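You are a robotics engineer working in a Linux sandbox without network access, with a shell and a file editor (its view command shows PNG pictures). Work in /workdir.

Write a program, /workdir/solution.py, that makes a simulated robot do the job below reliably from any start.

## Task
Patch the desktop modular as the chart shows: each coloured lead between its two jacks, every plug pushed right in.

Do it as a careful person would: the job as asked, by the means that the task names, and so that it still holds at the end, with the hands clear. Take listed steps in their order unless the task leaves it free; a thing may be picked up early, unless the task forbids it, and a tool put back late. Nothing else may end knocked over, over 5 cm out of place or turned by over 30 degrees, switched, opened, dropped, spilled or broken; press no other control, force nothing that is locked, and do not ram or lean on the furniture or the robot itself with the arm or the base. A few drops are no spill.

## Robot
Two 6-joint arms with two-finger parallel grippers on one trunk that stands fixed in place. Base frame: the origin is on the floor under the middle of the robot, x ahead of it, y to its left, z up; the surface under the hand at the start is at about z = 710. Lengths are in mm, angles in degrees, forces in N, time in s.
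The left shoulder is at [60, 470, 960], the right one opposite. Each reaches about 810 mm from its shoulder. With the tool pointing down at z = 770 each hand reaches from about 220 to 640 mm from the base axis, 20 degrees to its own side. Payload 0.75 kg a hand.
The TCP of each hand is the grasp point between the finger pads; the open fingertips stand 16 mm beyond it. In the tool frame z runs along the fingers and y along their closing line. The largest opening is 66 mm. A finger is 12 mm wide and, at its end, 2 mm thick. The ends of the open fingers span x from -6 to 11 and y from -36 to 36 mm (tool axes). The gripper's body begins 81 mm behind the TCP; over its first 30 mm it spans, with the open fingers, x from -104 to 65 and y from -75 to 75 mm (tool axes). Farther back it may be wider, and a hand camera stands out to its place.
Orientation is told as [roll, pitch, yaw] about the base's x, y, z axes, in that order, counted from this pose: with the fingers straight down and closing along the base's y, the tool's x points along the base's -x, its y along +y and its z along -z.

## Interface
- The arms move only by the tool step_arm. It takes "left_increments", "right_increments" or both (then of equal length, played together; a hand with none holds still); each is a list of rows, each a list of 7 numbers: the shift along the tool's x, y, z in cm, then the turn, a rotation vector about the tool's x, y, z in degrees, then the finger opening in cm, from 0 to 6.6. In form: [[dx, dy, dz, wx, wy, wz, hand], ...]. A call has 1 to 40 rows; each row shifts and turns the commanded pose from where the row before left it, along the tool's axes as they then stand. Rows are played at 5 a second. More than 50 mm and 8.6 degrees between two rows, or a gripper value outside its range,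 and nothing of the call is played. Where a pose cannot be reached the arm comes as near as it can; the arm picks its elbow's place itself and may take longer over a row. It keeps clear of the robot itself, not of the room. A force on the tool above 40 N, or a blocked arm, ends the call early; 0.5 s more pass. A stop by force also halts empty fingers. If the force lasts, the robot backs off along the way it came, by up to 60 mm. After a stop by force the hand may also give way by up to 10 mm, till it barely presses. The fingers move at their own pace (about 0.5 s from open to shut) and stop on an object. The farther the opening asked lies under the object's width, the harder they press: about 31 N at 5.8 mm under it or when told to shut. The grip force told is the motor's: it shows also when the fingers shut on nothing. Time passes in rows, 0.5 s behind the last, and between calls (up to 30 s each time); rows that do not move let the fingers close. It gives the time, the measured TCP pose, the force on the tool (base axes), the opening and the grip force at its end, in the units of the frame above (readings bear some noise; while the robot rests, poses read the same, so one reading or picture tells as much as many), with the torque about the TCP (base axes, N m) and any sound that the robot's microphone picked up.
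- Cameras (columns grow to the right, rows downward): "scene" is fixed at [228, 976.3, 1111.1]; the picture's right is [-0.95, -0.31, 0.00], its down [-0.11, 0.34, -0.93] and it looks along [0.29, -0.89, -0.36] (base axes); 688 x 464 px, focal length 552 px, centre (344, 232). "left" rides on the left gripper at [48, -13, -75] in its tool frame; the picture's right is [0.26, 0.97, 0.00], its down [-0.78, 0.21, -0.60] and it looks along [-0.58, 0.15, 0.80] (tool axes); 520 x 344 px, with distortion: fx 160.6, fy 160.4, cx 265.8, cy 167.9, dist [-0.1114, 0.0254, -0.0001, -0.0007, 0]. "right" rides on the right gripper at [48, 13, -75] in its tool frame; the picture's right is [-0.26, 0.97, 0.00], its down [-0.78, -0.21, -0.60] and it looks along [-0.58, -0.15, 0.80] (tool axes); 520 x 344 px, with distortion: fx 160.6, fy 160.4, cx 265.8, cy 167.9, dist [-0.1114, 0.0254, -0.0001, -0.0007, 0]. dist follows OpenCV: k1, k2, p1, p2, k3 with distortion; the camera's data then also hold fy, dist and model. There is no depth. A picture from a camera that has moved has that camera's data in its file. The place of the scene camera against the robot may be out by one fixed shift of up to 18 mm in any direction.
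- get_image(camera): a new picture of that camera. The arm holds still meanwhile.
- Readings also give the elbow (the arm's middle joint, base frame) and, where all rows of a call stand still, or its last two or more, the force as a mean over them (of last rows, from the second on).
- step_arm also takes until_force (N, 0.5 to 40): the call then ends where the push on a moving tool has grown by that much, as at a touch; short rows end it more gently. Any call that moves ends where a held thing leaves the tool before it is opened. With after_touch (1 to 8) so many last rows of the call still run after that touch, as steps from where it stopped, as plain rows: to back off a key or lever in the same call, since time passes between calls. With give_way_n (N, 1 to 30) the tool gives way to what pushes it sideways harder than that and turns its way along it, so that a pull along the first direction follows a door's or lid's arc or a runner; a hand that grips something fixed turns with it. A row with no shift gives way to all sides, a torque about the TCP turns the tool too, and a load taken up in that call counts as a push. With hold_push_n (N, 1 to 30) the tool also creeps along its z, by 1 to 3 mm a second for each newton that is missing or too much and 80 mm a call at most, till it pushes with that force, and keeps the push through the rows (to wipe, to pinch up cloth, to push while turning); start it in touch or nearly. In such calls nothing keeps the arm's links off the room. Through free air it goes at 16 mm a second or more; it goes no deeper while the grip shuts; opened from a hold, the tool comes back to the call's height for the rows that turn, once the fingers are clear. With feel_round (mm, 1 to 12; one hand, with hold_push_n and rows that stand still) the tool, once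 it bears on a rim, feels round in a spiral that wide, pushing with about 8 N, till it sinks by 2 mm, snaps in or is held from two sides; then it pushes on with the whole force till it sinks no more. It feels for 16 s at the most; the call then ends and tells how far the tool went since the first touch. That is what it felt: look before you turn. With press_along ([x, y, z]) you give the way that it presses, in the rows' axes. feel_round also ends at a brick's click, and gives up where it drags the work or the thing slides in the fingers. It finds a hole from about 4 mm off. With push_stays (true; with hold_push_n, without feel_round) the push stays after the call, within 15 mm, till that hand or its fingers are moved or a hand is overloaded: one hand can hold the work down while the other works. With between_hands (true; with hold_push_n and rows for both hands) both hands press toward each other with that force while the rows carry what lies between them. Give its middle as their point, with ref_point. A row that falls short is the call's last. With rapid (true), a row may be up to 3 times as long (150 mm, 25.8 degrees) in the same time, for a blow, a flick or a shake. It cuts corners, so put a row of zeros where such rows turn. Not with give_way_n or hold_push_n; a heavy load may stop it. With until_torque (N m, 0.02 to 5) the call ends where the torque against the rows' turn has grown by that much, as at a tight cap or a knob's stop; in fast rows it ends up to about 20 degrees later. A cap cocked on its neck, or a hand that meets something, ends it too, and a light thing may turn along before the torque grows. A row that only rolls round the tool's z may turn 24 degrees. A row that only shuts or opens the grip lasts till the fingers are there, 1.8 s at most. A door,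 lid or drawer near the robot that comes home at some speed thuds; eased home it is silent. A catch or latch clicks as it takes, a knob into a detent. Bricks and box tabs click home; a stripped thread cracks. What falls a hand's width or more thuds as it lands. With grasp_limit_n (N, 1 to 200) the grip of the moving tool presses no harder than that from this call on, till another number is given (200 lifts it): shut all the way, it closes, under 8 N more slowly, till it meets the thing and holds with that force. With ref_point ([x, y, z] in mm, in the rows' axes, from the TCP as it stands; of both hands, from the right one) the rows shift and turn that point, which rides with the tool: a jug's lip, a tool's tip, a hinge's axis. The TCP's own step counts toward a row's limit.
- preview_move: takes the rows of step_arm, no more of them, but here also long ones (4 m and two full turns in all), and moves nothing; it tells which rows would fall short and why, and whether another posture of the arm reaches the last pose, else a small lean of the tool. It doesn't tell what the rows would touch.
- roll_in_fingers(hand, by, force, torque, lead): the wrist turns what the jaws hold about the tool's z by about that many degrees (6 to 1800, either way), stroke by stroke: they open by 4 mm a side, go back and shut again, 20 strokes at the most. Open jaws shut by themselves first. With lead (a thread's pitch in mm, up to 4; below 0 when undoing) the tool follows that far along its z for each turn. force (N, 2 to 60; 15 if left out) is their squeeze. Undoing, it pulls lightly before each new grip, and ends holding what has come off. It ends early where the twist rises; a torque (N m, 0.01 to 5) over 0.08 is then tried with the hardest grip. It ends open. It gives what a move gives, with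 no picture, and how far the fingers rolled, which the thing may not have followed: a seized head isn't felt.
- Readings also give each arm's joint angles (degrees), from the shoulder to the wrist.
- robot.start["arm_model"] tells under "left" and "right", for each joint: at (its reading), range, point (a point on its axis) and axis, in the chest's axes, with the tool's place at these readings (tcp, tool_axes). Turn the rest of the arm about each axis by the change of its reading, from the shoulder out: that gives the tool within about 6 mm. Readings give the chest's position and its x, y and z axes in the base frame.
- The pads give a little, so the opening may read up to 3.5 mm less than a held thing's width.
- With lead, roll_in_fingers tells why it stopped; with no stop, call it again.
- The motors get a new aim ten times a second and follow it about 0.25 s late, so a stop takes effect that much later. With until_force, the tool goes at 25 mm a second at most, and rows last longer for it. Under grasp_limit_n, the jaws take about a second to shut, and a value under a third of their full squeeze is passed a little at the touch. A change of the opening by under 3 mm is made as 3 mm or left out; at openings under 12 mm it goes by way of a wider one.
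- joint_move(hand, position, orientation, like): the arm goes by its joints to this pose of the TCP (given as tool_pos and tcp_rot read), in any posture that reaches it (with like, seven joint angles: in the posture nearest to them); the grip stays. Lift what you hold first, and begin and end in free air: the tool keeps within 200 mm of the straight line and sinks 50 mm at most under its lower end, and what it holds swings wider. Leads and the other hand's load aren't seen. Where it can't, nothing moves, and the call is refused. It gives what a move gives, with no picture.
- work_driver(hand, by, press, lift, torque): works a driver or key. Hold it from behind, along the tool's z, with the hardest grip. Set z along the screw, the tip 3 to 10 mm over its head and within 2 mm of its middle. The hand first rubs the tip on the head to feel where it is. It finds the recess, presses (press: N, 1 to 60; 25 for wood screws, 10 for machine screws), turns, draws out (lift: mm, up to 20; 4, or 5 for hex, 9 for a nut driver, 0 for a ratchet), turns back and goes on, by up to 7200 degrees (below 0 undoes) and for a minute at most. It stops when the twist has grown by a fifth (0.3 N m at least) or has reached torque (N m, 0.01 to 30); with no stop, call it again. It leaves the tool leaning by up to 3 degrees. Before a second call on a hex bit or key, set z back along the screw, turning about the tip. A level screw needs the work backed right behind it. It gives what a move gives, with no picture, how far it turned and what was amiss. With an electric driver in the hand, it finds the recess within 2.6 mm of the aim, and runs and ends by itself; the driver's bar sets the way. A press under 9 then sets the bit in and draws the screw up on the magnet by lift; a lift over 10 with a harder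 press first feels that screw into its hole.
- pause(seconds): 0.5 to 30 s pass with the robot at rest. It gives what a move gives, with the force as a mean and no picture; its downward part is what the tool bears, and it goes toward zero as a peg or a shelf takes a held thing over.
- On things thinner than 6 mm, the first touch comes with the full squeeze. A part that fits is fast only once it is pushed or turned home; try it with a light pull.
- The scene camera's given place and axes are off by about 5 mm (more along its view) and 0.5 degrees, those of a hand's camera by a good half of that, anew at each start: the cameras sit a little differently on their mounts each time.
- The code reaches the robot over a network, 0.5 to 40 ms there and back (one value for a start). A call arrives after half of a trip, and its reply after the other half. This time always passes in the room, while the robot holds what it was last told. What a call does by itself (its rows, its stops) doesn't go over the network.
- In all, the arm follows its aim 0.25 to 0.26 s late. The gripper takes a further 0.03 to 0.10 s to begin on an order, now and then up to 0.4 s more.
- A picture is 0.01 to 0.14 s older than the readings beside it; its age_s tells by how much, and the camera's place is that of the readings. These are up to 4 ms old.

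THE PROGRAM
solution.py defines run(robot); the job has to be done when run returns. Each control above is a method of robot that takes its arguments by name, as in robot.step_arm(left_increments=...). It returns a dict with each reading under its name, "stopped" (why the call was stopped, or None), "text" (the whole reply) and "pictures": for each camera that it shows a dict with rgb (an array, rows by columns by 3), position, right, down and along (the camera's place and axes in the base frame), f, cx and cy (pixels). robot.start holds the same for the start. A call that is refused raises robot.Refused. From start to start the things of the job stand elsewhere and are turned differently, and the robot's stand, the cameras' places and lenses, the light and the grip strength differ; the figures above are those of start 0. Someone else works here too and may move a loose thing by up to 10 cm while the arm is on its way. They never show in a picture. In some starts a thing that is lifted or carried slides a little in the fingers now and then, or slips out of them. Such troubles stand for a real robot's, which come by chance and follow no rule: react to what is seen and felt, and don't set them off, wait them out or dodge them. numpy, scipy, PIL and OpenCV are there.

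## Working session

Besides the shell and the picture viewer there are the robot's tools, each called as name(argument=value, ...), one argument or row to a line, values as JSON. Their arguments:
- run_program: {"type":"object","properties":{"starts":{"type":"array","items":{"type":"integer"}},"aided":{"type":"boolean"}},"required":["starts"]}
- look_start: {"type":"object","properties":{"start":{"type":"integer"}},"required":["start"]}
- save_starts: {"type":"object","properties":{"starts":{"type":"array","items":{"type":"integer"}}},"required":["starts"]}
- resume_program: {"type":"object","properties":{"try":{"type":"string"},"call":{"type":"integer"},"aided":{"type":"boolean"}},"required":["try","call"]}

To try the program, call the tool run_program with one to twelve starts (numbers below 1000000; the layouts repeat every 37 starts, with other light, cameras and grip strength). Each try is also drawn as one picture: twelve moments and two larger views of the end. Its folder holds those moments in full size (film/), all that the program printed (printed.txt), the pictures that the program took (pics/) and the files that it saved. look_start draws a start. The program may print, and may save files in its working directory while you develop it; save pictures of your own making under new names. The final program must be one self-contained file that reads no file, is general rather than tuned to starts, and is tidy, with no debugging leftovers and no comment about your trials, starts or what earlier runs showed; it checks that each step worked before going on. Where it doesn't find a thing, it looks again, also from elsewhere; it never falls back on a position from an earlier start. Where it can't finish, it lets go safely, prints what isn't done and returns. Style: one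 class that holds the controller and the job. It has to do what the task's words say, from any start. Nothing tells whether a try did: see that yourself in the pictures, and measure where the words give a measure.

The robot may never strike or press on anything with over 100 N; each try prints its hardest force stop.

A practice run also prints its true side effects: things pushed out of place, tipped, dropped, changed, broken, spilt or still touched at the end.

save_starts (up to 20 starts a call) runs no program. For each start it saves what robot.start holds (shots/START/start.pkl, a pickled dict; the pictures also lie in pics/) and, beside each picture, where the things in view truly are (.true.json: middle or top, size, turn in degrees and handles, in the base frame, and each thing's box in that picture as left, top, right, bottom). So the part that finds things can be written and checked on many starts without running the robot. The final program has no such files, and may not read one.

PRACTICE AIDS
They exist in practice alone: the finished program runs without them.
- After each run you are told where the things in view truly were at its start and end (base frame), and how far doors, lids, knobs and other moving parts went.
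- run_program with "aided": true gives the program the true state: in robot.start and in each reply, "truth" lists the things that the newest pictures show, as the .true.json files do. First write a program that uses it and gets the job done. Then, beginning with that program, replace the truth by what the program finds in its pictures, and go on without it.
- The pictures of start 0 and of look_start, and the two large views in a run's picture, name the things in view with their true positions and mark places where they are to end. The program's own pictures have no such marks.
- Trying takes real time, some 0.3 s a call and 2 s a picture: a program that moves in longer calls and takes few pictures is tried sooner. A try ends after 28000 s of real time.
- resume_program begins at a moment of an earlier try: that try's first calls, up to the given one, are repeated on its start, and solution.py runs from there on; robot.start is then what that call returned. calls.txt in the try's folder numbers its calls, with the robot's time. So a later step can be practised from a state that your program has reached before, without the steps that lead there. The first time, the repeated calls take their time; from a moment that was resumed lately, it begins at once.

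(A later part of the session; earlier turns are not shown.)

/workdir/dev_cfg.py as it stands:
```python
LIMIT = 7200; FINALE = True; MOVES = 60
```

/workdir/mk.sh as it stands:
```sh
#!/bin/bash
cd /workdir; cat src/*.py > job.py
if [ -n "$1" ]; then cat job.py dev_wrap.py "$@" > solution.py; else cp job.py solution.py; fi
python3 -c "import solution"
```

```bash
cd /workdir && sed -n 1,300p src/60_job.py
```

```text
    # ---- Handling plugs

    def travel_to_any(self, hand, postures):
        self.park(OTHER[hand])
        now = self.joints(hand)
        return any(self.travel(hand, posture) for posture in sorted(postures, key=lambda q: np.abs(q - now).sum()))

    def has_barrel(self, hand):
        return 10.5 < self.opening(hand) < 15.5

    def close_on(self, hand, centre, axis, fussy):
        """Shut the fingers on a plug and note how it lies in them; gives the width of what they met.

        They open again if that isn't a barrel or, when fussy, if they seem to pinch a cable with it.
        """
        self.set_grip(hand, 0.0, rest=4)
        width = self.opening(hand)
        if 11.2 < width < 13.0 or self.has_barrel(hand) and not fussy:
            tcp, axes = self.pose(hand)
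            self.held[hand] = hold_at((centre - tcp) @ axes, axis @ axes)
        else:
            self.let_go(hand)
        return width

    def let_go(self, hand):
        self.set_grip(hand, PLUG_OPENING, rest=3)
        self.held[hand] = None
        self.snagged.discard(hand)

    def view_in_colour(self, hand, colour):
        view = self.picture(hand)
        self.add_cues(view, colour)
        return view

    def measure_hold(self, hand, colour):
        self.held[hand] = self.fit_hold(self.view_in_colour(hand, colour), self.held[hand])
        return self.held[hand]

    def inspect_hold(self, hand, colour):
        """Take the held plug to where it is seen well, if its lead allows, and measure anew how it lies in the fingers."""
        for postures in itertools.islice(self.showing_postures(hand, colour), 3):
            if self.has_barrel(hand) and self.travel_to_any(hand, postures):
                self.measure_hold(hand, colour)
                break

    def holds_well(self, hand):
        return self.has_barrel(hand) and is_firm(self.held[hand])

    def take_loose(self, grasp, colour):
        """Pick a plug off the desk or the panel. One that lies on another cable is left, while it can still be hoisted away."""
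        hand, plug, tilt = grasp.hand, grasp.plug, grasp.hold.values[0]
        self.grip[hand] = PLUG_OPENING
        if not self.travel_to_any(hand, grasp.postures):
            return False
        view = self.view_in_colour(hand, colour)
        plug = self.fit_lying([view], plug.values, (5, 5, 0, 4, 0))
        if plug.score < 0.8 or length(plug.centre - grasp.plug.centre) > 14 or not has_colour(view, plug.centre, plug.axis):
            return False
        if self.may_hoist(colour, 2) and self.shows_cable_at(view, plug):
            self.entangled.add(colour)
            return False
        hold, axes, positions = self.desk_way(plug, tilt, *grasp.lean)
        aim = positions[-1] + axes @ hold.pad
        if self.guide(hand, hold.pad, aim + 18 * UP, self.wrist_for(hand, hold.pad, aim, axes), 2.0):
            if (self.guide(hand, hold.pad, aim + 8 * UP, tolerance=2.0)
                    and self.lower(hand, hold.pad, aim, (-1, 2, 4), 2.2) > -6):
                if grasp.lean[0]:
                    self.set_grip(hand, 17.0)
                    self.lower(hand, hold.pad, self.point_of(hand, hold.pad), (5,), 0)
                self.close_on(hand, plug.centre, plug.axis, fussy=self.misses_at(plug) < 2)
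        self.shift(hand, 60 * UP, stride=12, rest=2)
        if not (self.held[hand] and self.has_barrel(hand)):
            return False
        hold = self.measure_hold(hand, colour)
        if not (is_firm(hold) and hold.metal > 0.55 and abs(hold.values[0] - tilt) < 6):
            self.inspect_hold(hand, colour)
        return self.has_barrel(hand) and self.held[hand].paint > 0.2

    def arrive_at(self, hand, jack, step):
        """Come before a jack by a step that ends in a picture. Gives that picture and the jack's mouth, or twice None.

        If the picture doesn't show the jack where it should be, the modular is looked for anew.
        """
        view = step()
        mouth = view and self.sight_jack(view, jack)
        if view and mouth is None:
            self.shift(hand, 55 * UP)
            view = step() if self.refind_panel(hand) else None
            mouth = view and self.sight_jack(view, jack)
        return view, self.jack_place(jack) if view and mouth is None else mouth

    def face_standing(self, grasp):
        """Bring the open fingers before a plug that stands in a jack. Gives a picture from there, or None."""
        hand, pad, axes = grasp.hand, grasp.hold.pad, grasp.axes
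        aim = self.standing_centre(grasp.jack) - GRIP_AT * UP
        before = aim + 22 * UP - 22 * unit(axes[:, 2] * [1, 1, 0])
        self.grip[hand] = PLUG_OPENING
        if not self.travel_to_any(hand, grasp.postures):
            return None
        if self.guide(hand, pad, before, self.wrist_for(hand, pad, aim, axes), 3):
            return self.picture(hand)
        self.shift(hand, 45 * UP)
        return None

    def sweep(self, hand, mouth, way):
        """Draw the fingertips over the panel on both sides of a plug, to pull out a cable that lies under its collar."""
        start = mouth - 15 * way
        if self.guide(hand, FINGERTIP, start + 18 * UP, tolerance=2.0):
            self.set_grip(hand, 20.0)
            if way @ self.pose(hand)[1][:, 2] < 0:
                self.go(hand, [placed(hand, self.joints(hand), start + reach * way - 5 * UP, FINGERTIP, 0.1)
                               for reach in (0, 15, 38)], stride=4)
            elif self.guide(hand, FINGERTIP, start + 6 * UP):
                self.skim(hand, start + np.clip(self.touch(hand, FINGERTIP, start)[2] - start[2], -3, 1.5) * UP, way, 34)
            self.creep(hand, FINGERTIP, self.point_of(hand, FINGERTIP) + 22 * UP)
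            self.set_grip(hand, PLUG_OPENING)

    def skim(self, hand, start, way, distance):
        """Push the fingertips forward just above a surface. They would dig in if they touched it, so they go in short steps."""
        for _ in range(10):
            offset = self.point_of(hand, FINGERTIP) - start
            reach = offset @ way + 6 * (offset[2] > 0.4)
            if offset @ way > distance or not self.creep(hand, FINGERTIP, start + reach * way + 1.7 * UP, stride=4):
                break

    def note_depth(self, view, jack, mouth):
        """Weigh what a near picture shows of the plug in a jack, and tell how clearly it shows it."""
        depth, clearness = self.measure_standing(view, jack, mouth)
        if clearness > 0.5:
            self.depths[jack] = min(depth, HOME)
            self.signs[jack] *= depth > HOME - 1.7
        self.signs[jack] += np.clip(depth - HOME + 0.5, 0, 1) * (clearness > 0.3)
        return clearness

    def grip_standing(self, grasp, fussy):
        """Close the fingers on a plug that stands in a jack. Gives the place of the jack's mouth, or None.

        A plug that is repeatedly neither seen nor felt is no longer taken to be there.
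        """
        hand, jack, hold = grasp.hand, grasp.jack, grasp.hold
        view, mouth = self.arrive_at(hand, jack, lambda: self.face_standing(grasp))
        if view is None:
            return None
        clearness = self.note_depth(view, jack, mouth)
        centre = mouth + (PLUG_TIP - self.depth_in(jack)) * UP
        aim = centre - GRIP_AT * UP
        outward = unit(-grasp.axes[:, 2] * [1, 1, 0])
        if grasp.sweep:
            self.sweep(hand, mouth, -grasp.sweep * outward)
        doubt = int(clearness < 0.3)
        if self.guide(hand, hold.pad, aim + 3 * UP + 18 * outward, tolerance=2.5) and self.guide(hand, hold.pad, aim):
            width = self.close_on(hand, centre, -UP, fussy and self.setbacks["pinched", jack] < 2)
            if self.held[hand]:
                self.missed[jack] = 0
                return np.array([*self.point_of(hand, self.held[hand].pad)[:2], mouth[2]])
            self.setbacks["pinched", jack] += width > 11
            self.depths[jack] = min(self.depths[jack] + 9 * (width < 11), HOME)
            doubt = (doubt + 1) * (width < 4.5)
        self.withdraw(hand)
        self.missed[jack] += doubt
        if self.missed[jack] >= 3:
            self.last_seen[self.standing[jack]] = [self.jack_place(jack)]
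            self.forget(jack)
        return None

    def forget(self, jack):
        del self.standing[jack]
        self.snapped.discard(jack)
        self.missed[jack] = self.signs[jack] = self.setbacks["pinched", jack] = 0

    def withdraw(self, hand, pushed=None):
        """Let go of a plug in a jack and back away from it. If it has been pushed, look how deep it stays."""
        self.relax(hand)
        self.let_go(hand)
        if pushed:
            view = self.picture(hand)
            mouth = self.sight_jack(view, pushed)
            if mouth is not None:
                self.note_depth(view, pushed, mouth)
            self.setbacks["push", pushed] += not self.is_home(pushed)
        self.shift(hand, -33 * self.pose(hand)[1][:, 2] + 5 * UP, 45 * UP, stride=12)

    def lift_off(self, hand, jack):
        """Lift the held plug away from a jack. If it jams in there, it is left standing."""
        self.shift(hand, 60 * UP, stride=10)
        depth = (self.jack_place(jack) - self.point_of(hand, self.tip_of(hand)))[2]
        if self.halted and depth > 0:
            self.standing[jack], self.depths[jack] = self.in_work, np.clip(depth, STANDING, HOME - 3)
            self.withdraw(hand)

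    def tip_of(self, hand):
        return self.held[hand].centre + PLUG_TIP * self.held[hand].axis

    def heard(self, word):
        return any(word in sound for sound in self.sounds)

    def slide(self, hand, mouth, depth, limit):
        """Move the held plug along its jack to a depth or until it snaps home, with a limited force.

        The pads are kept on the jack's axis, or the plug would cant; where it sticks, it is rocked.
        Gives the depth reached, or minus infinity if the plug turns out not to be in the jack.
        """
        hold, axes, idle = self.held[hand], self.pose(hand)[1], self.lag(hand)
        along = (hold.pad - hold.centre) @ hold.axis
        pad = hold.centre + along * hold.axis
        axes = swing(axes @ (hold.axis * [1, 0, 1]), -UP) @ axes
        level = mouth + (PLUG_TIP - along) * UP
        astray = (self.point_of(hand, pad) - level) * [1, 1, 0]
        sunk = (level - self.point_of(hand, pad))[2]
        way, push, tried, stuck = np.sign(depth - sunk), 0.0, 0.0, False
        self.sounds, self.hardest_push = [], 0.0
        for _ in range(22):
            if way * (depth - sunk) < 0 or stuck and min(push, tried + 2.5) > limit or self.heard("snap"):
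                break
            axes = axes @ about_z(turn_vector(axes.T @ self.pose(hand)[1])[2])
            astray *= 0.6 if stuck and sunk > 4.5 else 1
            target = level - (sunk + way * (1 if stuck else 3)) * UP + astray * np.clip((13 - sunk) / 6, 0, 1)
            goal = posed(hand, self.joints(hand), target - axes @ pad, axes)
            push = tried = min(push + (2.5 if stuck else 1.0), limit + 2.5)
            self.hardest_push = max(self.hardest_push, push)
            sides = ROCKING if stuck and push > 7 and sunk > 4.5 else []
            went = self.play(hand, [self.pushing_aim(hand, pad, goal, idle, way * push, side) for side in [*sides, 0 * UP]])
            now = self.point_of(hand, pad)
            stuck, sunk = way * ((level - now)[2] - sunk) < 1.2, (level - now)[2]
            if not went:
                break
            if way > 0 and length((now - target)[:2]) > 5 and not self.heard("snap"):
                self.relax(hand)
                return sunk if self.is_caught(hand) else -np.inf
            missing = (goal - self.joints(hand))[1] / -lead_per_newton(hand, goal, pad)[1, 2]
            push = max(push + way * missing, push if stuck else 0)
        return sunk

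    def is_caught(self, hand):
        """Whether the held plug resists a light push to either side, as it does with its tip in a jack."""
        pad, joints, idle = self.held[hand].pad, self.joints(hand), self.lag(hand)
        side = unit(self.pose(hand)[1][:, 1] * [1, 1, 0])
        give = (tool_point(hand, joints + lead_per_newton(hand, joints, pad) @ side, pad) - self.point_of(hand, pad)) @ side
        push, places = np.clip(11 / give, 1.5, 4), []
        for sense in (1, -1):
            self.play(hand, [self.pushing_aim(hand, pad, joints, idle, 0.0, sense * push * side)])
            places.append(self.point_of(hand, pad))
        self.play(hand, [self.pushing_aim(hand, pad, joints, idle, 0.0)])
        return (places[0] - places[1]) @ side < 2.8 + 0.3 * push * give

    def take_standing(self, grasp):
        """Draw a plug out of the jack in which it stands."""
        hand, jack = grasp.hand, grasp.jack
        mouth = self.grip_standing(grasp, fussy=True)
        if mouth is None:
            return False
        depth = self.slide(hand, mouth, 4, min(18 + 3 * self.setbacks["pull", jack], 26))
        if 4 < depth < 10:
            self.relax(hand)
            depth = self.slide(hand, mouth, 4, 26)
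        if depth > 4:
            self.setbacks["pull", jack] += 1
            self.depths[jack] = (self.depths[jack] + depth) / 2
            self.withdraw(hand)
            return False
        self.forget(jack)
        self.lift_off(hand, jack)
        return self.has_barrel(hand)

    def hoist(self, hand, colour):
        """Lift the held plug until its lead hangs free, and set the other end down where it is easy to take."""
        wanted, now = self.landing_place(hand, colour), self.joints(hand)
        stray = self.last_seen[colour][0] - self.landed[colour] if colour in self.landed and self.last_seen[colour] else 0 * UP
        place = wanted - np.clip(stray / 2, -45, 45) * [1, 0.5, 0] * (length(stray) < 220)
        postures = next(filter(None, (inverse(hand, place + [-40, 0, 300], hold_axes(direction(yaw * SIDE[hand], 0.0), UP, 50))
                                      for yaw in (0, -15, 15, -30, 30))), None)
        if postures:
            middle = min(postures, key=lambda q: np.abs(q - now).sum())
            top, *way = [placed(hand, middle, place + offset * [1, SIDE[hand], 1]) for offset in HOIST_WAY]
            if self.travel(hand, top):
                self.play(hand, [self.command[hand]], rest=8)
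                self.go(hand, way, stride=15, rest=2)
                self.last_seen[colour], self.landed[colour], self.failed_picks[colour] = [wanted], place, []
                if self.has_barrel(hand) and not is_firm(self.measure_hold(hand, colour)):
                    self.inspect_hold(hand, colour)

    def hover(self, hand, jack):
        """Hold the plug upright over a jack; a snagged one only if it is there already. Gives a picture from there, or None."""
        tip, place, wrist = self.tip_of(hand), self.jack_place(jack), None
        if hand not in self.snagged or length(self.point_of(hand, tip) - place) > 90:
            approach = self.jack_approach(hand, jack, self.held[hand], self.other_ends(self.in_work))
            if not (approach and self.travel_to_any(hand, approach.postures) and self.has_barrel(hand)):
                return None
            self.setbacks[approach.mark] += 0.5
            wrist = self.wrist_for(hand, tip, place - 3 * UP, approach.axes)
        if self.guide(hand, tip, place + 22 * UP, wrist, 2.5):
            return self.picture(hand)
        self.shift(hand, 40 * UP)
        return None

    def enter_jack(self, hand, jack):
        """Bring the held plug's tip into a jack. Gives the place of the jack's mouth and the depth, or None."""
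        view, mouth = self.arrive_at(hand, jack, lambda: self.hover(hand, jack))
        if view is None:
```

```bash
cd /workdir && sed -n 300,600p src/60_job.py; cat dev_all.py; cat dev_wrap.py
```

```text
        if view is None:
            return None
        if self.setbacks[hand, jack] >= 2 or self.setbacks["push", jack]:
            self.clear_mouth(hand, mouth, 18 if self.setbacks["push", jack] else 11)
        entry = self.find_hole(hand, mouth)
        if not entry:
            self.lift_off(hand, jack)
        return entry

    def clear_mouth(self, hand, mouth, radius):
        """Push any cable away from a jack by circling it with the tip of the held plug, just above the panel."""
        tip, start = self.tip_of(hand), heading(self.pose(hand)[1][:, 2]) + 90
        rim = mouth + 5 * direction(start, 0.0)
        if self.guide(hand, tip, rim + 8 * UP):
            level = np.clip(self.touch(hand, tip, rim)[2] - mouth[2], -2, 1) + 1.5
            self.creep(hand, tip, rim + level * UP)
            for outward in direction(start + np.arange(0, 361, 60), 0.0):
                spots = [mouth + level * UP + share * radius * outward for share in (1, 0.75, 0.5)]
                rooms = [min(self.clearance(hand, placed(hand, self.joints(hand), spot + 10 * UP, tip)), 1) for spot in spots]
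                self.creep(hand, tip, spots[int(np.argmax(rooms))], stride=5)
            self.creep(hand, tip, self.point_of(hand, tip) + 10 * UP)

    def touch(self, hand, point, spot):
        """Lower a point of the tool to a spot and press lightly straight down; gives where it gets to."""
        goals = [placed(hand, self.joints(hand), spot - depth * UP, point, 0.05) for depth in (-2, 0, 1.5)]
        self.play(hand, [self.pushing_aim(hand, point, goal, self.lag(hand), push) for goal, push in zip(goals, (0, 0, 2.5))], 1)
        return self.point_of(hand, point)

    def next_probe(self, hand, mouth, touches):
        """Where the hole most likely catches the held plug's tip, after some touches that missed it.

        The tip's place is least sure along the camera's line of sight; the level of the touches tells of that error.
        """
        def catch(distance):
            return 0.92 * np.exp(-(distance / 1.8) ** 4)

        sight = self.pose(hand)[1] @ (self.tip_of(hand) - camera_place(hand))
        offsets = level_grid((-8, -6), (11.1, 6.1), 0, 0.5).reshape(-1, 3)
        spots = mouth + offsets @ about_z(heading(sight)).T
        ahead = np.clip(-0.5 * (np.median([touch[2] for touch in touches]) - mouth[2]), -1.5, 2.5) if touches else 0.0
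        odds = sum(share * np.exp(-0.5 * length((offsets[:, :2] - (middle + ahead, 0)) / spread) ** 2) / np.prod(spread)
                   for share, middle, spread in ((0.7, 0.9, (1.4, 0.9)), (0.3, 2.0, (3.8, 1.7))))
        for touch in touches:
            odds = odds * (1 - catch(length((spots - touch)[:, :2])))
        return spots[np.argmax(catch(length(spots[:, None] - spots)) @ odds)]

    def find_hole(self, hand, mouth):
        """Touch the panel around a jack's mouth until the held plug goes in.

        Gives the mouth, at the level where the panel was felt, and the plug's depth; or None.
        """
        tip = self.tip_of(hand)
        touches, levels, drift = [], [], np.zeros(3)
        for _ in range(8):
            level = np.median(levels or mouth[2])
            spot = np.array([*(self.next_probe(hand, mouth, touches) - drift)[:2], level])
            if not (self.has_barrel(hand) and self.guide(hand, tip, spot + 4.5 * UP, tolerance=1.3)):
                break
            touch = self.touch(hand, tip, spot)
            if touch[2] < level - (0.9 if levels else 1.6):
                felt = np.array([*mouth[:2], min(level, mouth[2] + 2.5)])
                depth = self.slide(hand, felt, 7, 3)
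                if depth > (3.5 if levels else 5.5):
                    depth = self.slide(hand, felt, STANDING, 10)
                    return (felt, depth) if depth > 9 else None
                if depth < -10:
                    break
            touches.append(touch)
            levels.append(np.clip(touch[2], mouth[2] - 6, mouth[2] + 10))
            drift = 0.5 * (drift + (touch - spot) * [1, 1, 0])
            self.creep(hand, tip, np.array([*touch[:2], max(level, touch[2]) + 8]), stride=5)
        return None

    def bear_down(self, hand):
        """Press the held plug firmly and rock it, to squeeze out a cable that its collar's rim has caught."""
        pad, joints, idle = self.held[hand].pad, self.joints(hand), self.lag(hand)
        loads = [(6, 0 * UP), (12, 0 * UP), *((18, side) for side in ROCKING), (9, 0 * UP)]
        self.play(hand, [self.pushing_aim(hand, pad, joints, idle, *load) for load in loads])
        self.relax(hand)

    def push_home(self, hand, jack, mouth):
        """Push the held plug home. Gives the depth that it then has, or None if it isn't in the jack at all.

        A hard snap is only one sign that it is home, as it may spring back off a cable. Each further push adds a little.
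        """
        self.slide(hand, mouth, HOME + 7, min(22 + 3 * self.setbacks["push", jack], 27))
        self.relax(hand)
        if self.heard("snap"):
            self.signs[jack] = 1
            if self.hardest_push < 20:
                self.snapped.add(jack)
            self.bear_down(hand)
        elif self.signs[jack]:
            self.signs[jack] += 0.35
        if self.signs[jack] or jack in self.snapped:
            return HOME
        depth = (mouth - self.point_of(hand, self.tip_of(hand)))[2]
        return min(depth, HOME - 3) if self.is_caught(hand) else None

    def insert(self, hand, jack, colour):
        """Put the held plug into a jack so far that it stands, or home if the lead's other end is seen to be in place."""
        entry = self.enter_jack(hand, jack)
        if entry:
            mouth, depth = entry
            others = self.jacks_with(colour)
            complete = {jack, *others} == set(self.wiring[colour])
            push = complete and (self.is_home(others[0]) or self.shows_plug(self.picture(hand), others[0]))
            if push:
                depth = self.push_home(hand, jack, mouth)
            else:
                if complete:
                    depth = self.slide(hand, mouth, 19, 10)
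                    self.relax(hand)
                depth = depth if depth > 0 and self.is_caught(hand) else None
            if depth:
                self.standing[jack], self.depths[jack] = colour, depth
                self.withdraw(hand, push and jack)
            else:
                self.lift_off(hand, jack)
        self.setbacks[hand, jack] += jack not in self.standing
        return jack in self.standing

    def deliver(self, hand, colour, jack, source):
        """Put the held plug into a jack or, failing that, into any other. Gives the jack that took it, or None."""
        for attempt in range(4):
            if hand in self.snagged:
                jack = source
            elif attempt > 1:
                jack = next(iter(self.spare_jacks(hand, colour, source)), None)
            if not (jack and self.holds_well(hand)):
                break
            if self.insert(hand, jack, colour):
                return jack
            self.inspect_hold(hand, colour)
        return None

    def lay_down(self, hand, colour):
        """Lay the held plug on the desk where it is easy to take again, or else right below, and open the fingers."""
        hold = self.held[hand]
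        for place in itertools.islice(self.resting_places(hand, colour), 4) if self.opening(hand) > 3 else ():
            if self.travel_to_any(hand, place.postures):
                wrist = self.wrist_for(hand, hold.centre, place.centre, place.axes)
                self.guide(hand, hold.centre, place.centre + 22 * UP, wrist, 3)
                self.lower(hand, hold.centre, place.centre, range(-16, 5, 4), 2.5)
                break
        for _ in range(4 * (self.opening(hand) > 3)):
            room = self.clearance(hand, self.joints(hand))
            if room > 12:
                self.shift(hand, (7 - room) * UP)
        self.last_seen[colour] = [self.point_of(hand, hold.centre)] + self.last_seen.get(colour, [])
        self.let_go(hand)
        self.shift(hand, 60 * UP)

    def push_again(self, grasp):
        """Take hold of a plug that stands in its jack and push it; tell whether it could be gripped."""
        hand, jack = grasp.hand, grasp.jack
        mouth = self.grip_standing(grasp, fussy=False)
        if mouth is not None:
            self.depths[jack] = self.push_home(hand, jack, mouth) or self.depths[jack]
            self.withdraw(hand, jack)
        return mouth is not None

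    def move_plug(self, move, colour):
        """Carry out a move, and tell whether it went as planned. A plug that won't go home is now and then put in afresh."""
        grasp, hand = move.grasp, move.grasp.hand
        afresh = bool(grasp.jack) and grasp.jack == move.jack and not move.hoist
        if afresh and not self.is_hopeless(move.jack):
            return self.push_again(grasp) and self.is_home(move.jack)
        self.setbacks["hoist", colour] += bool(grasp.jack) and move.hoist
        taken = self.take_standing(grasp) if grasp.jack else self.take_loose(grasp, colour)
        self.setbacks["push", move.jack] += afresh and not taken
        if grasp.plug and taken:
            self.last_seen[colour] = [place for place in self.last_seen[colour] if length(place - grasp.plug.centre) > 1]
        if taken and move.hoist:
            self.hoist(hand, colour)
        elif taken and grasp.jack and (afresh or self.hardest_push > 10):
            self.inspect_hold(hand, colour)
        jack = taken and move.jack and self.deliver(hand, colour, move.jack, grasp.jack)
        if jack:
            self.last_seen[colour] = [self.dragged(place, jack) for place in self.last_seen.get(colour, [])]
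        elif grasp.plug and not taken:
            self.failed_picks[colour].append(grasp.plug.centre)
        if self.held[hand]:
            self.lay_down(hand, colour)
        return taken and jack == move.jack

    # ---- The job

    def is_patched(self, colour):
        return all(self.is_home(jack) and self.standing[jack] == colour for jack in self.wiring[colour])

    def patch_lead(self, colour):
        self.in_work = colour
        for _ in range(18):
            if self.reading["time_s"] > TIME_LIMIT:
                raise GiveUp("the job takes too long")
            move = None if self.is_patched(colour) else self.plan_move(colour)
            if move is None:
                break
            jolts = self.jolts
            if not self.move_plug(move, colour):
                self.setbacks[move.grasp.mark] += 1
            if self.jolts > jolts:
                self.refind_panel(move.grasp.hand)
        if len(self.jacks_with(colour)) == 2:
            self.last_seen[colour] = []

    def hindrance(self, first, second):
        """How much one lead, once patched, is in the way of patching another.

        The hands come from the front, and a plug waits best in the front corner on its lead's side.
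        """
        places = self.last_seen.get(second, [])[:1]
        corners = [(0 if self.to_panel(place)[1] > 0 else 5, 2) for place in places]
        return sum(1.5 * (jack in corners) + sum(abs(jack[0] - column) < 2 and jack[1] > row for column, row in self.wiring[second])
                   for jack in self.wiring[first])

    def lead_order(self):
        """The leads that are not patched yet, in the order in which they hinder each other least."""
        return min(itertools.permutations(colour for colour in self.wiring if not self.is_patched(colour)),
                   key=lambda order: sum(self.hindrance(*pair) for pair in itertools.combinations(order, 2)))

    def inspect(self):
        """Look over the finished patch, and check any plug that seems to stand high.

        If a hand was caught or a plug was heard to pop out, that goes for every plug that isn't seen to be home.
        """
        unseen, high = set(self.standing), set()
        for eye, hand in itertools.product(((-170, 110, 150), (-60, 260, 170), (-170, 20, 170)), HANDS):
            side = np.array([1, SIDE[hand], 1])
            view = unseen and self.look(hand, self.from_panel(side * eye), self.from_panel(side * [0, 90, 0]))
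            for jack in list(unseen) if view else ():
                mouth = self.sight_jack(view, jack)
                depth, clearness = (0, 0) if mouth is None else self.measure_standing(view, jack, mouth)
                if clearness > 0.55 and depth > HOME - 2.5:
                    unseen.remove(jack)
                elif clearness > 0.55 and depth < HOME - 4:
                    high.add(jack)
        for jack in high | unseen if self.jolts > self.jolts_checked else high:
            self.check_closely(jack)
        self.jolts_checked = self.jolts

    def check_closely(self, jack):
        """Look at a plug from near. If no picture bears out that it is home, take hold of it and push it."""
        grasps = sorted(self.jack_grasps(jack), key=lambda grasp: -grasp.merit)
        for grasp in grasps[:2]:
            view, mouth = self.arrive_at(grasp.hand, jack, functools.partial(self.face_standing, grasp))
            if view:
                self.shift(grasp.hand, 55 * UP)
                if self.note_depth(view, jack, mouth) > 0.5 and self.depths[jack] > HOME - 2.7:
                    return
        for grasp in grasps[:4]:
            if not self.is_home(jack) or self.push_again(grasp):
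                return

    def is_done(self):
        return bool(self.wiring) and all(map(self.is_patched, self.wiring))

    def patch(self):
        for hand in HANDS:
            self.renew_command(hand)
        for hand in HANDS:
            self.calibrate(hand)
        self.wiring = self.read_chart()
        self.survey()
        for _ in range(5):
            for colour in self.lead_order():
                self.patch_lead(colour)
            if self.is_done():
                self.inspect()
            if self.is_done():
                break

    def finish(self):
        """Let go of anything, take the hands clear and tell what is left to do."""
        for hand in HANDS:
            if self.held[hand]:
                self.lay_down(hand, self.in_work)
            self.park(hand)
        if self.is_done():
            print("All leads are patched.")
        else:
            print("Not patched:", ", ".join(self.lead_order()) or "all leads")


def run(robot):
    patcher = Patcher(robot)
    try:
        patcher.patch()
    except GiveUp as reason:
        print("Stopped because", reason)
    finally:
        patcher.finish()
def run(robot):
    global T0
    b = Dev(robot); T0 = time.time()
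    try: b.patch(); b.finish()
    except TimeoutError: print('dev cap')
    except Exception: LOG.append(traceback.format_exc()); print(traceback.format_exc()[-300:])
    print('seated', len(b.seated), 'moves', len(b.states), 'setbacks', sum(b.setbacks.values()), 'real', round(time.time() - T0)); b.dump()
    if FINALE: finale(b); b.dump()


# ---------------- dev wrapper
import pickle, time, traceback, copy, resource
T0 = time.time(); LIMIT = 2700; MOVES = 45
np.set_printoptions(suppress=True, linewidth=250, precision=1)
LOG = []
class Spy:
    def __init__(s, robot): s.r = robot; s.n = 0; s.start = robot.start; s.Refused = robot.Refused; s.truth = None; s.calls = []
    def __getattr__(s, name):
        def f(**kw):
            try: out = getattr(s.r, name)(**kw)
            except s.Refused as e: LOG.append(f'{s.n}    REFUSED {name} {np.array(kw.get("position", 0))} {np.array(kw.get("like", 0))} {str(e)[:160]}'); raise
            s.n += 1
            if name == 'get_image': s.truth = out.get('truth')
            else:
                s.calls.append((s.n, name, {k: v for k, v in out.items() if k not in ('pictures', 'truth', 'text')}))
                if out['stopped'] or 'out of reach' in out['text']: LOG.append(f'{s.n}    STOP {name} {str(out["stopped"] or out["text"][out["text"].index("out of reach"):].split(chr(10))[0])[:200]!r}')
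                if out.get('heard'): LOG.append(f'{s.n}    heard {out["heard"]}')
            return out
        return f
def brief(x):
    if isinstance(x, (float, np.floating)): return f'{x:.2f}'
    if isinstance(x, np.ndarray): return str(x) if x.ndim < 2 else 'R'
    if isinstance(x, SimpleNamespace):
        if hasattr(x, 'focal'): return f'view{x.n}'
        if hasattr(x, 'hoist'): return f'{brief(x.grasp)} to {x.jack}{" HOIST" if x.hoist else ""}'
        if hasattr(x, 'hold'): return f'grasp({x.hand} tilt {x.hold.values[0]:.0f} {x.jack or (x.lean, brief(x.plug))} m {x.merit:.1f})'
        if hasattr(x, 'edges'): return f'hold({x.values} p {x.paint:.2f} m {getattr(x, "metal", 9):.2f} e {x.edges:.2f})'
        if hasattr(x, 'parts'): return f'plug({x.centre.round()} yaw {x.values[3]:.0f} pitch {x.values[4]:.0f} s {x.score:.2f})'
        return 'ns'
    if isinstance(x, (list, tuple)) and not all(isinstance(y, int) for y in x): return '(' + ', '.join(map(brief, x)) + ')'
    return str(x)
class Dev(Patcher):
    seated = property(lambda s: {j for j in s.standing if s.is_home(j)})
    def __init__(s, robot):
        s.views = []; s.tag = ''; s.states = {}
        super().__init__(Spy(robot))
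    def picture(s, hand):
        v = super().picture(hand); v.n = s.robot.n; v.truth = s.robot.truth; v.tag = s.tag; v.open = s.opening(hand); v.hold = s.held[hand]; v.standing = dict(s.standing); v.seated = set(s.seated); s.views.append(v)
        for old in s.views[-9:-8]:
            keep = any(old is r for r in s.ring_views)
            for k in ('cues', 'contrasts', 'tints') + (() if keep else ('rgb', 'free')): vars(old).pop(k, None)
        return v
    def play(s, hand, poses, rest=0):
        r = super().play(hand, poses, rest)
        if s.robot.calls: s.robot.calls[-1] += ((hand, posed(hand, s.read_joints[hand], *s.command[hand]) - s.read_joints[hand], s.lags[hand].copy(), s.tag),)
        return r
    def plan_move(s, colour):
        s.states[s.robot.n] = copy.deepcopy({k: v for k, v in vars(s).items() if k not in ('robot', 'views', 'states', 'ring_views', 'reading', 'read_joints', 'aim')})
        LOG.append(f'{s.robot.n} ==== {colour}  t {time.time() - T0:.0f} cpu {time.process_time():.0f} rss {resource.getrusage(0).ru_maxrss // 1000}'); s.dump(False)
        if time.time() - T0 > LIMIT or len(s.states) > MOVES: raise TimeoutError('dev cap')
        return super().plan_move(colour)
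    def dump(s, full=True):
        open('log.txt', 'w').write('\n'.join(LOG) + '\n')
        if not full: return
        V = [{k: x for k, x in vars(v).items() if k in ('hand','joints','read_tool','focal','centre','distortion','mount','position','axes','tool','n','truth','tag','open','jacks','pixels','colour','hold','standing','seated','mouth')} for v in s.views]
        pickle.dump(dict(views=V, panel=s.panel, errors=s.errors, chart=s.chart, white=s.white, calls=s.robot.calls, states=s.states), open('log.pkl', 'wb'))
def trace(name, only_false=False, show=lambda s, a: ''):
    inner = getattr(Dev, name, None)
    if inner is None: return
    def f(s, *a, **k):
        old = s.tag
        if not only_false: s.tag = name
        r = inner(s, *a, **k); s.tag = old
        if not (only_false and r): LOG.append(f'{s.robot.n}  {name} {show(s, a)} -> {brief(r)}')
        return r
    setattr(Dev, name, f)
def tr(s, a):
    if a and len(a) == 3 and s.robot.truth and isinstance(a[1], tuple): return str(a[1]) + str([(t['centre'][2], t.get('tilt')) for t in s.robot.truth if t['name'].endswith('plug') and length((s.jack_place(a[1]) - t['centre'])[:2]) < 20]).replace('.0', '')
    c = s.views[-1].colour if s.views and hasattr(s.views[-1], 'colour') else '?'
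    return str([(t['centre'], t.get('tilt')) for t in s.robot.truth if t['name'] == c + ' patch plug']).replace('.0', '') if s.robot.truth else ''
for n in ('take_loose', 'take_standing', 'grip_standing', 'read_chart', 'clear_mouth', 'lead_order', 'inspect'): trace(n)
trace('lay_down', show=lambda s, a: brief(s.last_seen[a[1]]))
trace('survey', show=lambda s, a: {k: [p[:2].round().tolist() for p in v] for k, v in s.last_seen.items()})
for n in ('find_plugs', 'measure_standing'): trace(n, show=tr)
trace('plan_move'); trace('enter_jack', show=lambda s, a: f'{a[1]} q {s.joints(a[0]).round()}')
trace('calibrate', show=lambda s, a: f'{s.panel} {s.errors[a[0]]} {len(s.ring_views)}')
trace('close_on', show=lambda s, a: f'{s.opening(a[0])} ' + (f'tilt {s.held[a[0]].values[0]:.1f} pad {s.held[a[0]].pad}' if s.held[a[0]] else ''))
trace('measure_hold', show=lambda s, a: f'open {s.opening(a[0])}')
def local(s, h, d): return d @ about_z(heading(s.pose(h)[1][:, 2]))
trace('lower', show=lambda s, a: f'at {local(s, a[0], s.point_of(a[0], a[1]) - getattr(s, "aim", a[2]) if s.held[a[0]] else s.point_of(a[0], a[1]) - a[2])} F {s.force(a[0])}')
_fh = Dev.find_hole
def fh(s, hand, aim):
    s.aim = aim; v = s.views[-1]; LOG.append(f'{s.robot.n}  ring {len(getattr(v, "jacks", []))} {aim - min((s.jack_place(j) for j in JACKS), key=lambda p: length(p - aim))}')
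    r = _fh(s, hand, aim); del s.aim; return r
Dev.find_hole = fh
trace('sight_jack_', show=lambda s, a: f'{len(a[0].jacks)} off {brief(s.ring_offset(a[0], a[1]))} #')
trace('ring_offset_', show=lambda s, a: f'{len(a[0].jacks)}')
_slide, _play = Dev.slide, Dev.play
def play(s, hand, poses, rest=0):
    r = _play(s, hand, poses, rest)
    if s.tag == 'slide':
        h = s.held[hand]; d = local(s, hand, s.point_of(hand, h.centre + h.axis * ((h.pad - h.centre) @ h.axis)) - s.mouth)
        s.steps.append(f'{s.mouth[2] - s.point_of(hand, s.tip_of(hand))[2]:.0f}{"~" if len(poses) > 1 else ":"}{s.down:.0f}({d[0]:.1f},{d[1]:.1f})')
    return r
_pa = Dev.pushing_aim
def pa(s, hand, point, goal, idle, down, side=(0, 0, 0)): s.down = down; return _pa(s, hand, point, goal, idle, down, side)
def slide(s, hand, mouth, depth, limit):
    s.mouth, s.steps, old, s.tag = mouth, [], s.tag, 'slide'; r = _slide(s, hand, mouth, depth, limit); s.tag = old
    LOG.append(f'{s.robot.n}  slide {depth:.0f} ' + ' '.join(s.steps) + (' SNAP' if s.heard("snap") else '' if r > -99 else ' ASTRAY')); return r
Dev.play, Dev.slide, Dev.pushing_aim = play, slide, pa
_touch = Dev.touch
def touch(s, hand, point, spot):
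    r = _touch(s, hand, point, spot); LOG.append(f'{s.robot.n}  T {local(s, hand, r - getattr(s, "aim", spot))}'); return r
Dev.touch = touch
trace('is_caught'); trace('hoist', show=lambda s, a: brief(s.last_seen.get(a[1])) + str(s.snagged or '')); trace('follow', True, lambda s, a: f'{a[0]} at {s.pose(a[0])[0].round()} snag {s.snagged} open {s.opening(a[0])}'); trace('deliver'); trace('forget', show=lambda s, a: a[0])
_strain = Dev.strain
def strain(s, hand):
    r = _strain(s, hand)
    if r > 12: LOG.append(f'{s.robot.n}  strain {r:.0f} F {s.force(hand).round()}')
    return r
Dev.strain = strain
trace('sweep', show=lambda s, a: f'{a[2] @ s.pose(a[0])[1][:, 2] > 0} hd {heading(a[2]):.0f} end {local(s, a[0], s.point_of(a[0], FINGERTIP) - a[1])}'); trace('shows_plug'); trace('shows_cable_at')
trace('refind_panel', show=lambda s, a: f'{s.panel}'); trace('inspect_hold'); trace('hover', True)
trace('travel', True, lambda s, a: f'{a[0]} {s.joints(a[0]).round()} to {a[1].round()}')
trace('swing_to', show=lambda s, a: f'{a[0]} to {a[1].round()}')
trace('guide', True, lambda s, a: f'miss {a[2] - s.point_of(a[0], a[1])} F {s.force(a[0])} q {s.joints(a[0]).round()}')
def finale(b):
    if b.robot.truth is None: return
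    T = {}
    try:
        for h in HANDS:
            for eye, y in (((-120, 90, 280), 40), ((-170, 130, 190), 90), ((-170, 20, 190), 30), ((-10, 100, 230), 90), ((-60, 280, 190), 100)):
                b.tag = 'end'; v = b.look(h, b.from_panel(np.array(eye) * [1, SIDE[h], 1]), b.from_panel(np.array([0, y*SIDE[h], 0])))
                for t in (v.truth if v else []):
                    if t['name'].endswith('plug'): T[t['name'], round(t['centre'][0]/15), round(t['centre'][1]/15)] = t
            b.park(h)
        ok = set()
        for t in T.values():
            j = min(JACKS, key=lambda j: length(b.jack_place(j) - t['centre'])); c = t['name'].split()[0]
            if j in b.wiring.get(c, []) and t['centre'][2] <= 755 and t['tilt'] < 6: ok.add(j)
            else: LOG.append(f'BAD {c} {j} {t["centre"]} {t["tilt"]}')
        print('TRUE OK', len(ok), 'of 12'); LOG.append(f'TRUE OK {len(ok)} believed {len(b.seated)}')
    except Exception: LOG.append(traceback.format_exc())
```

```bash
cd /workdir && rm -rf src_run037 && cp -r src src_run037 && ./mk.sh dev_cfg.py dev_all.py && df -h /workdir | tail -1 && free -m
```

```text
/dev/vda        252G  4.0G   78G   5% /
               total        used        free      shared  buff/cache   available
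Mem:            3984         348        3263          13         626        3636
Swap:              0           0           0
```

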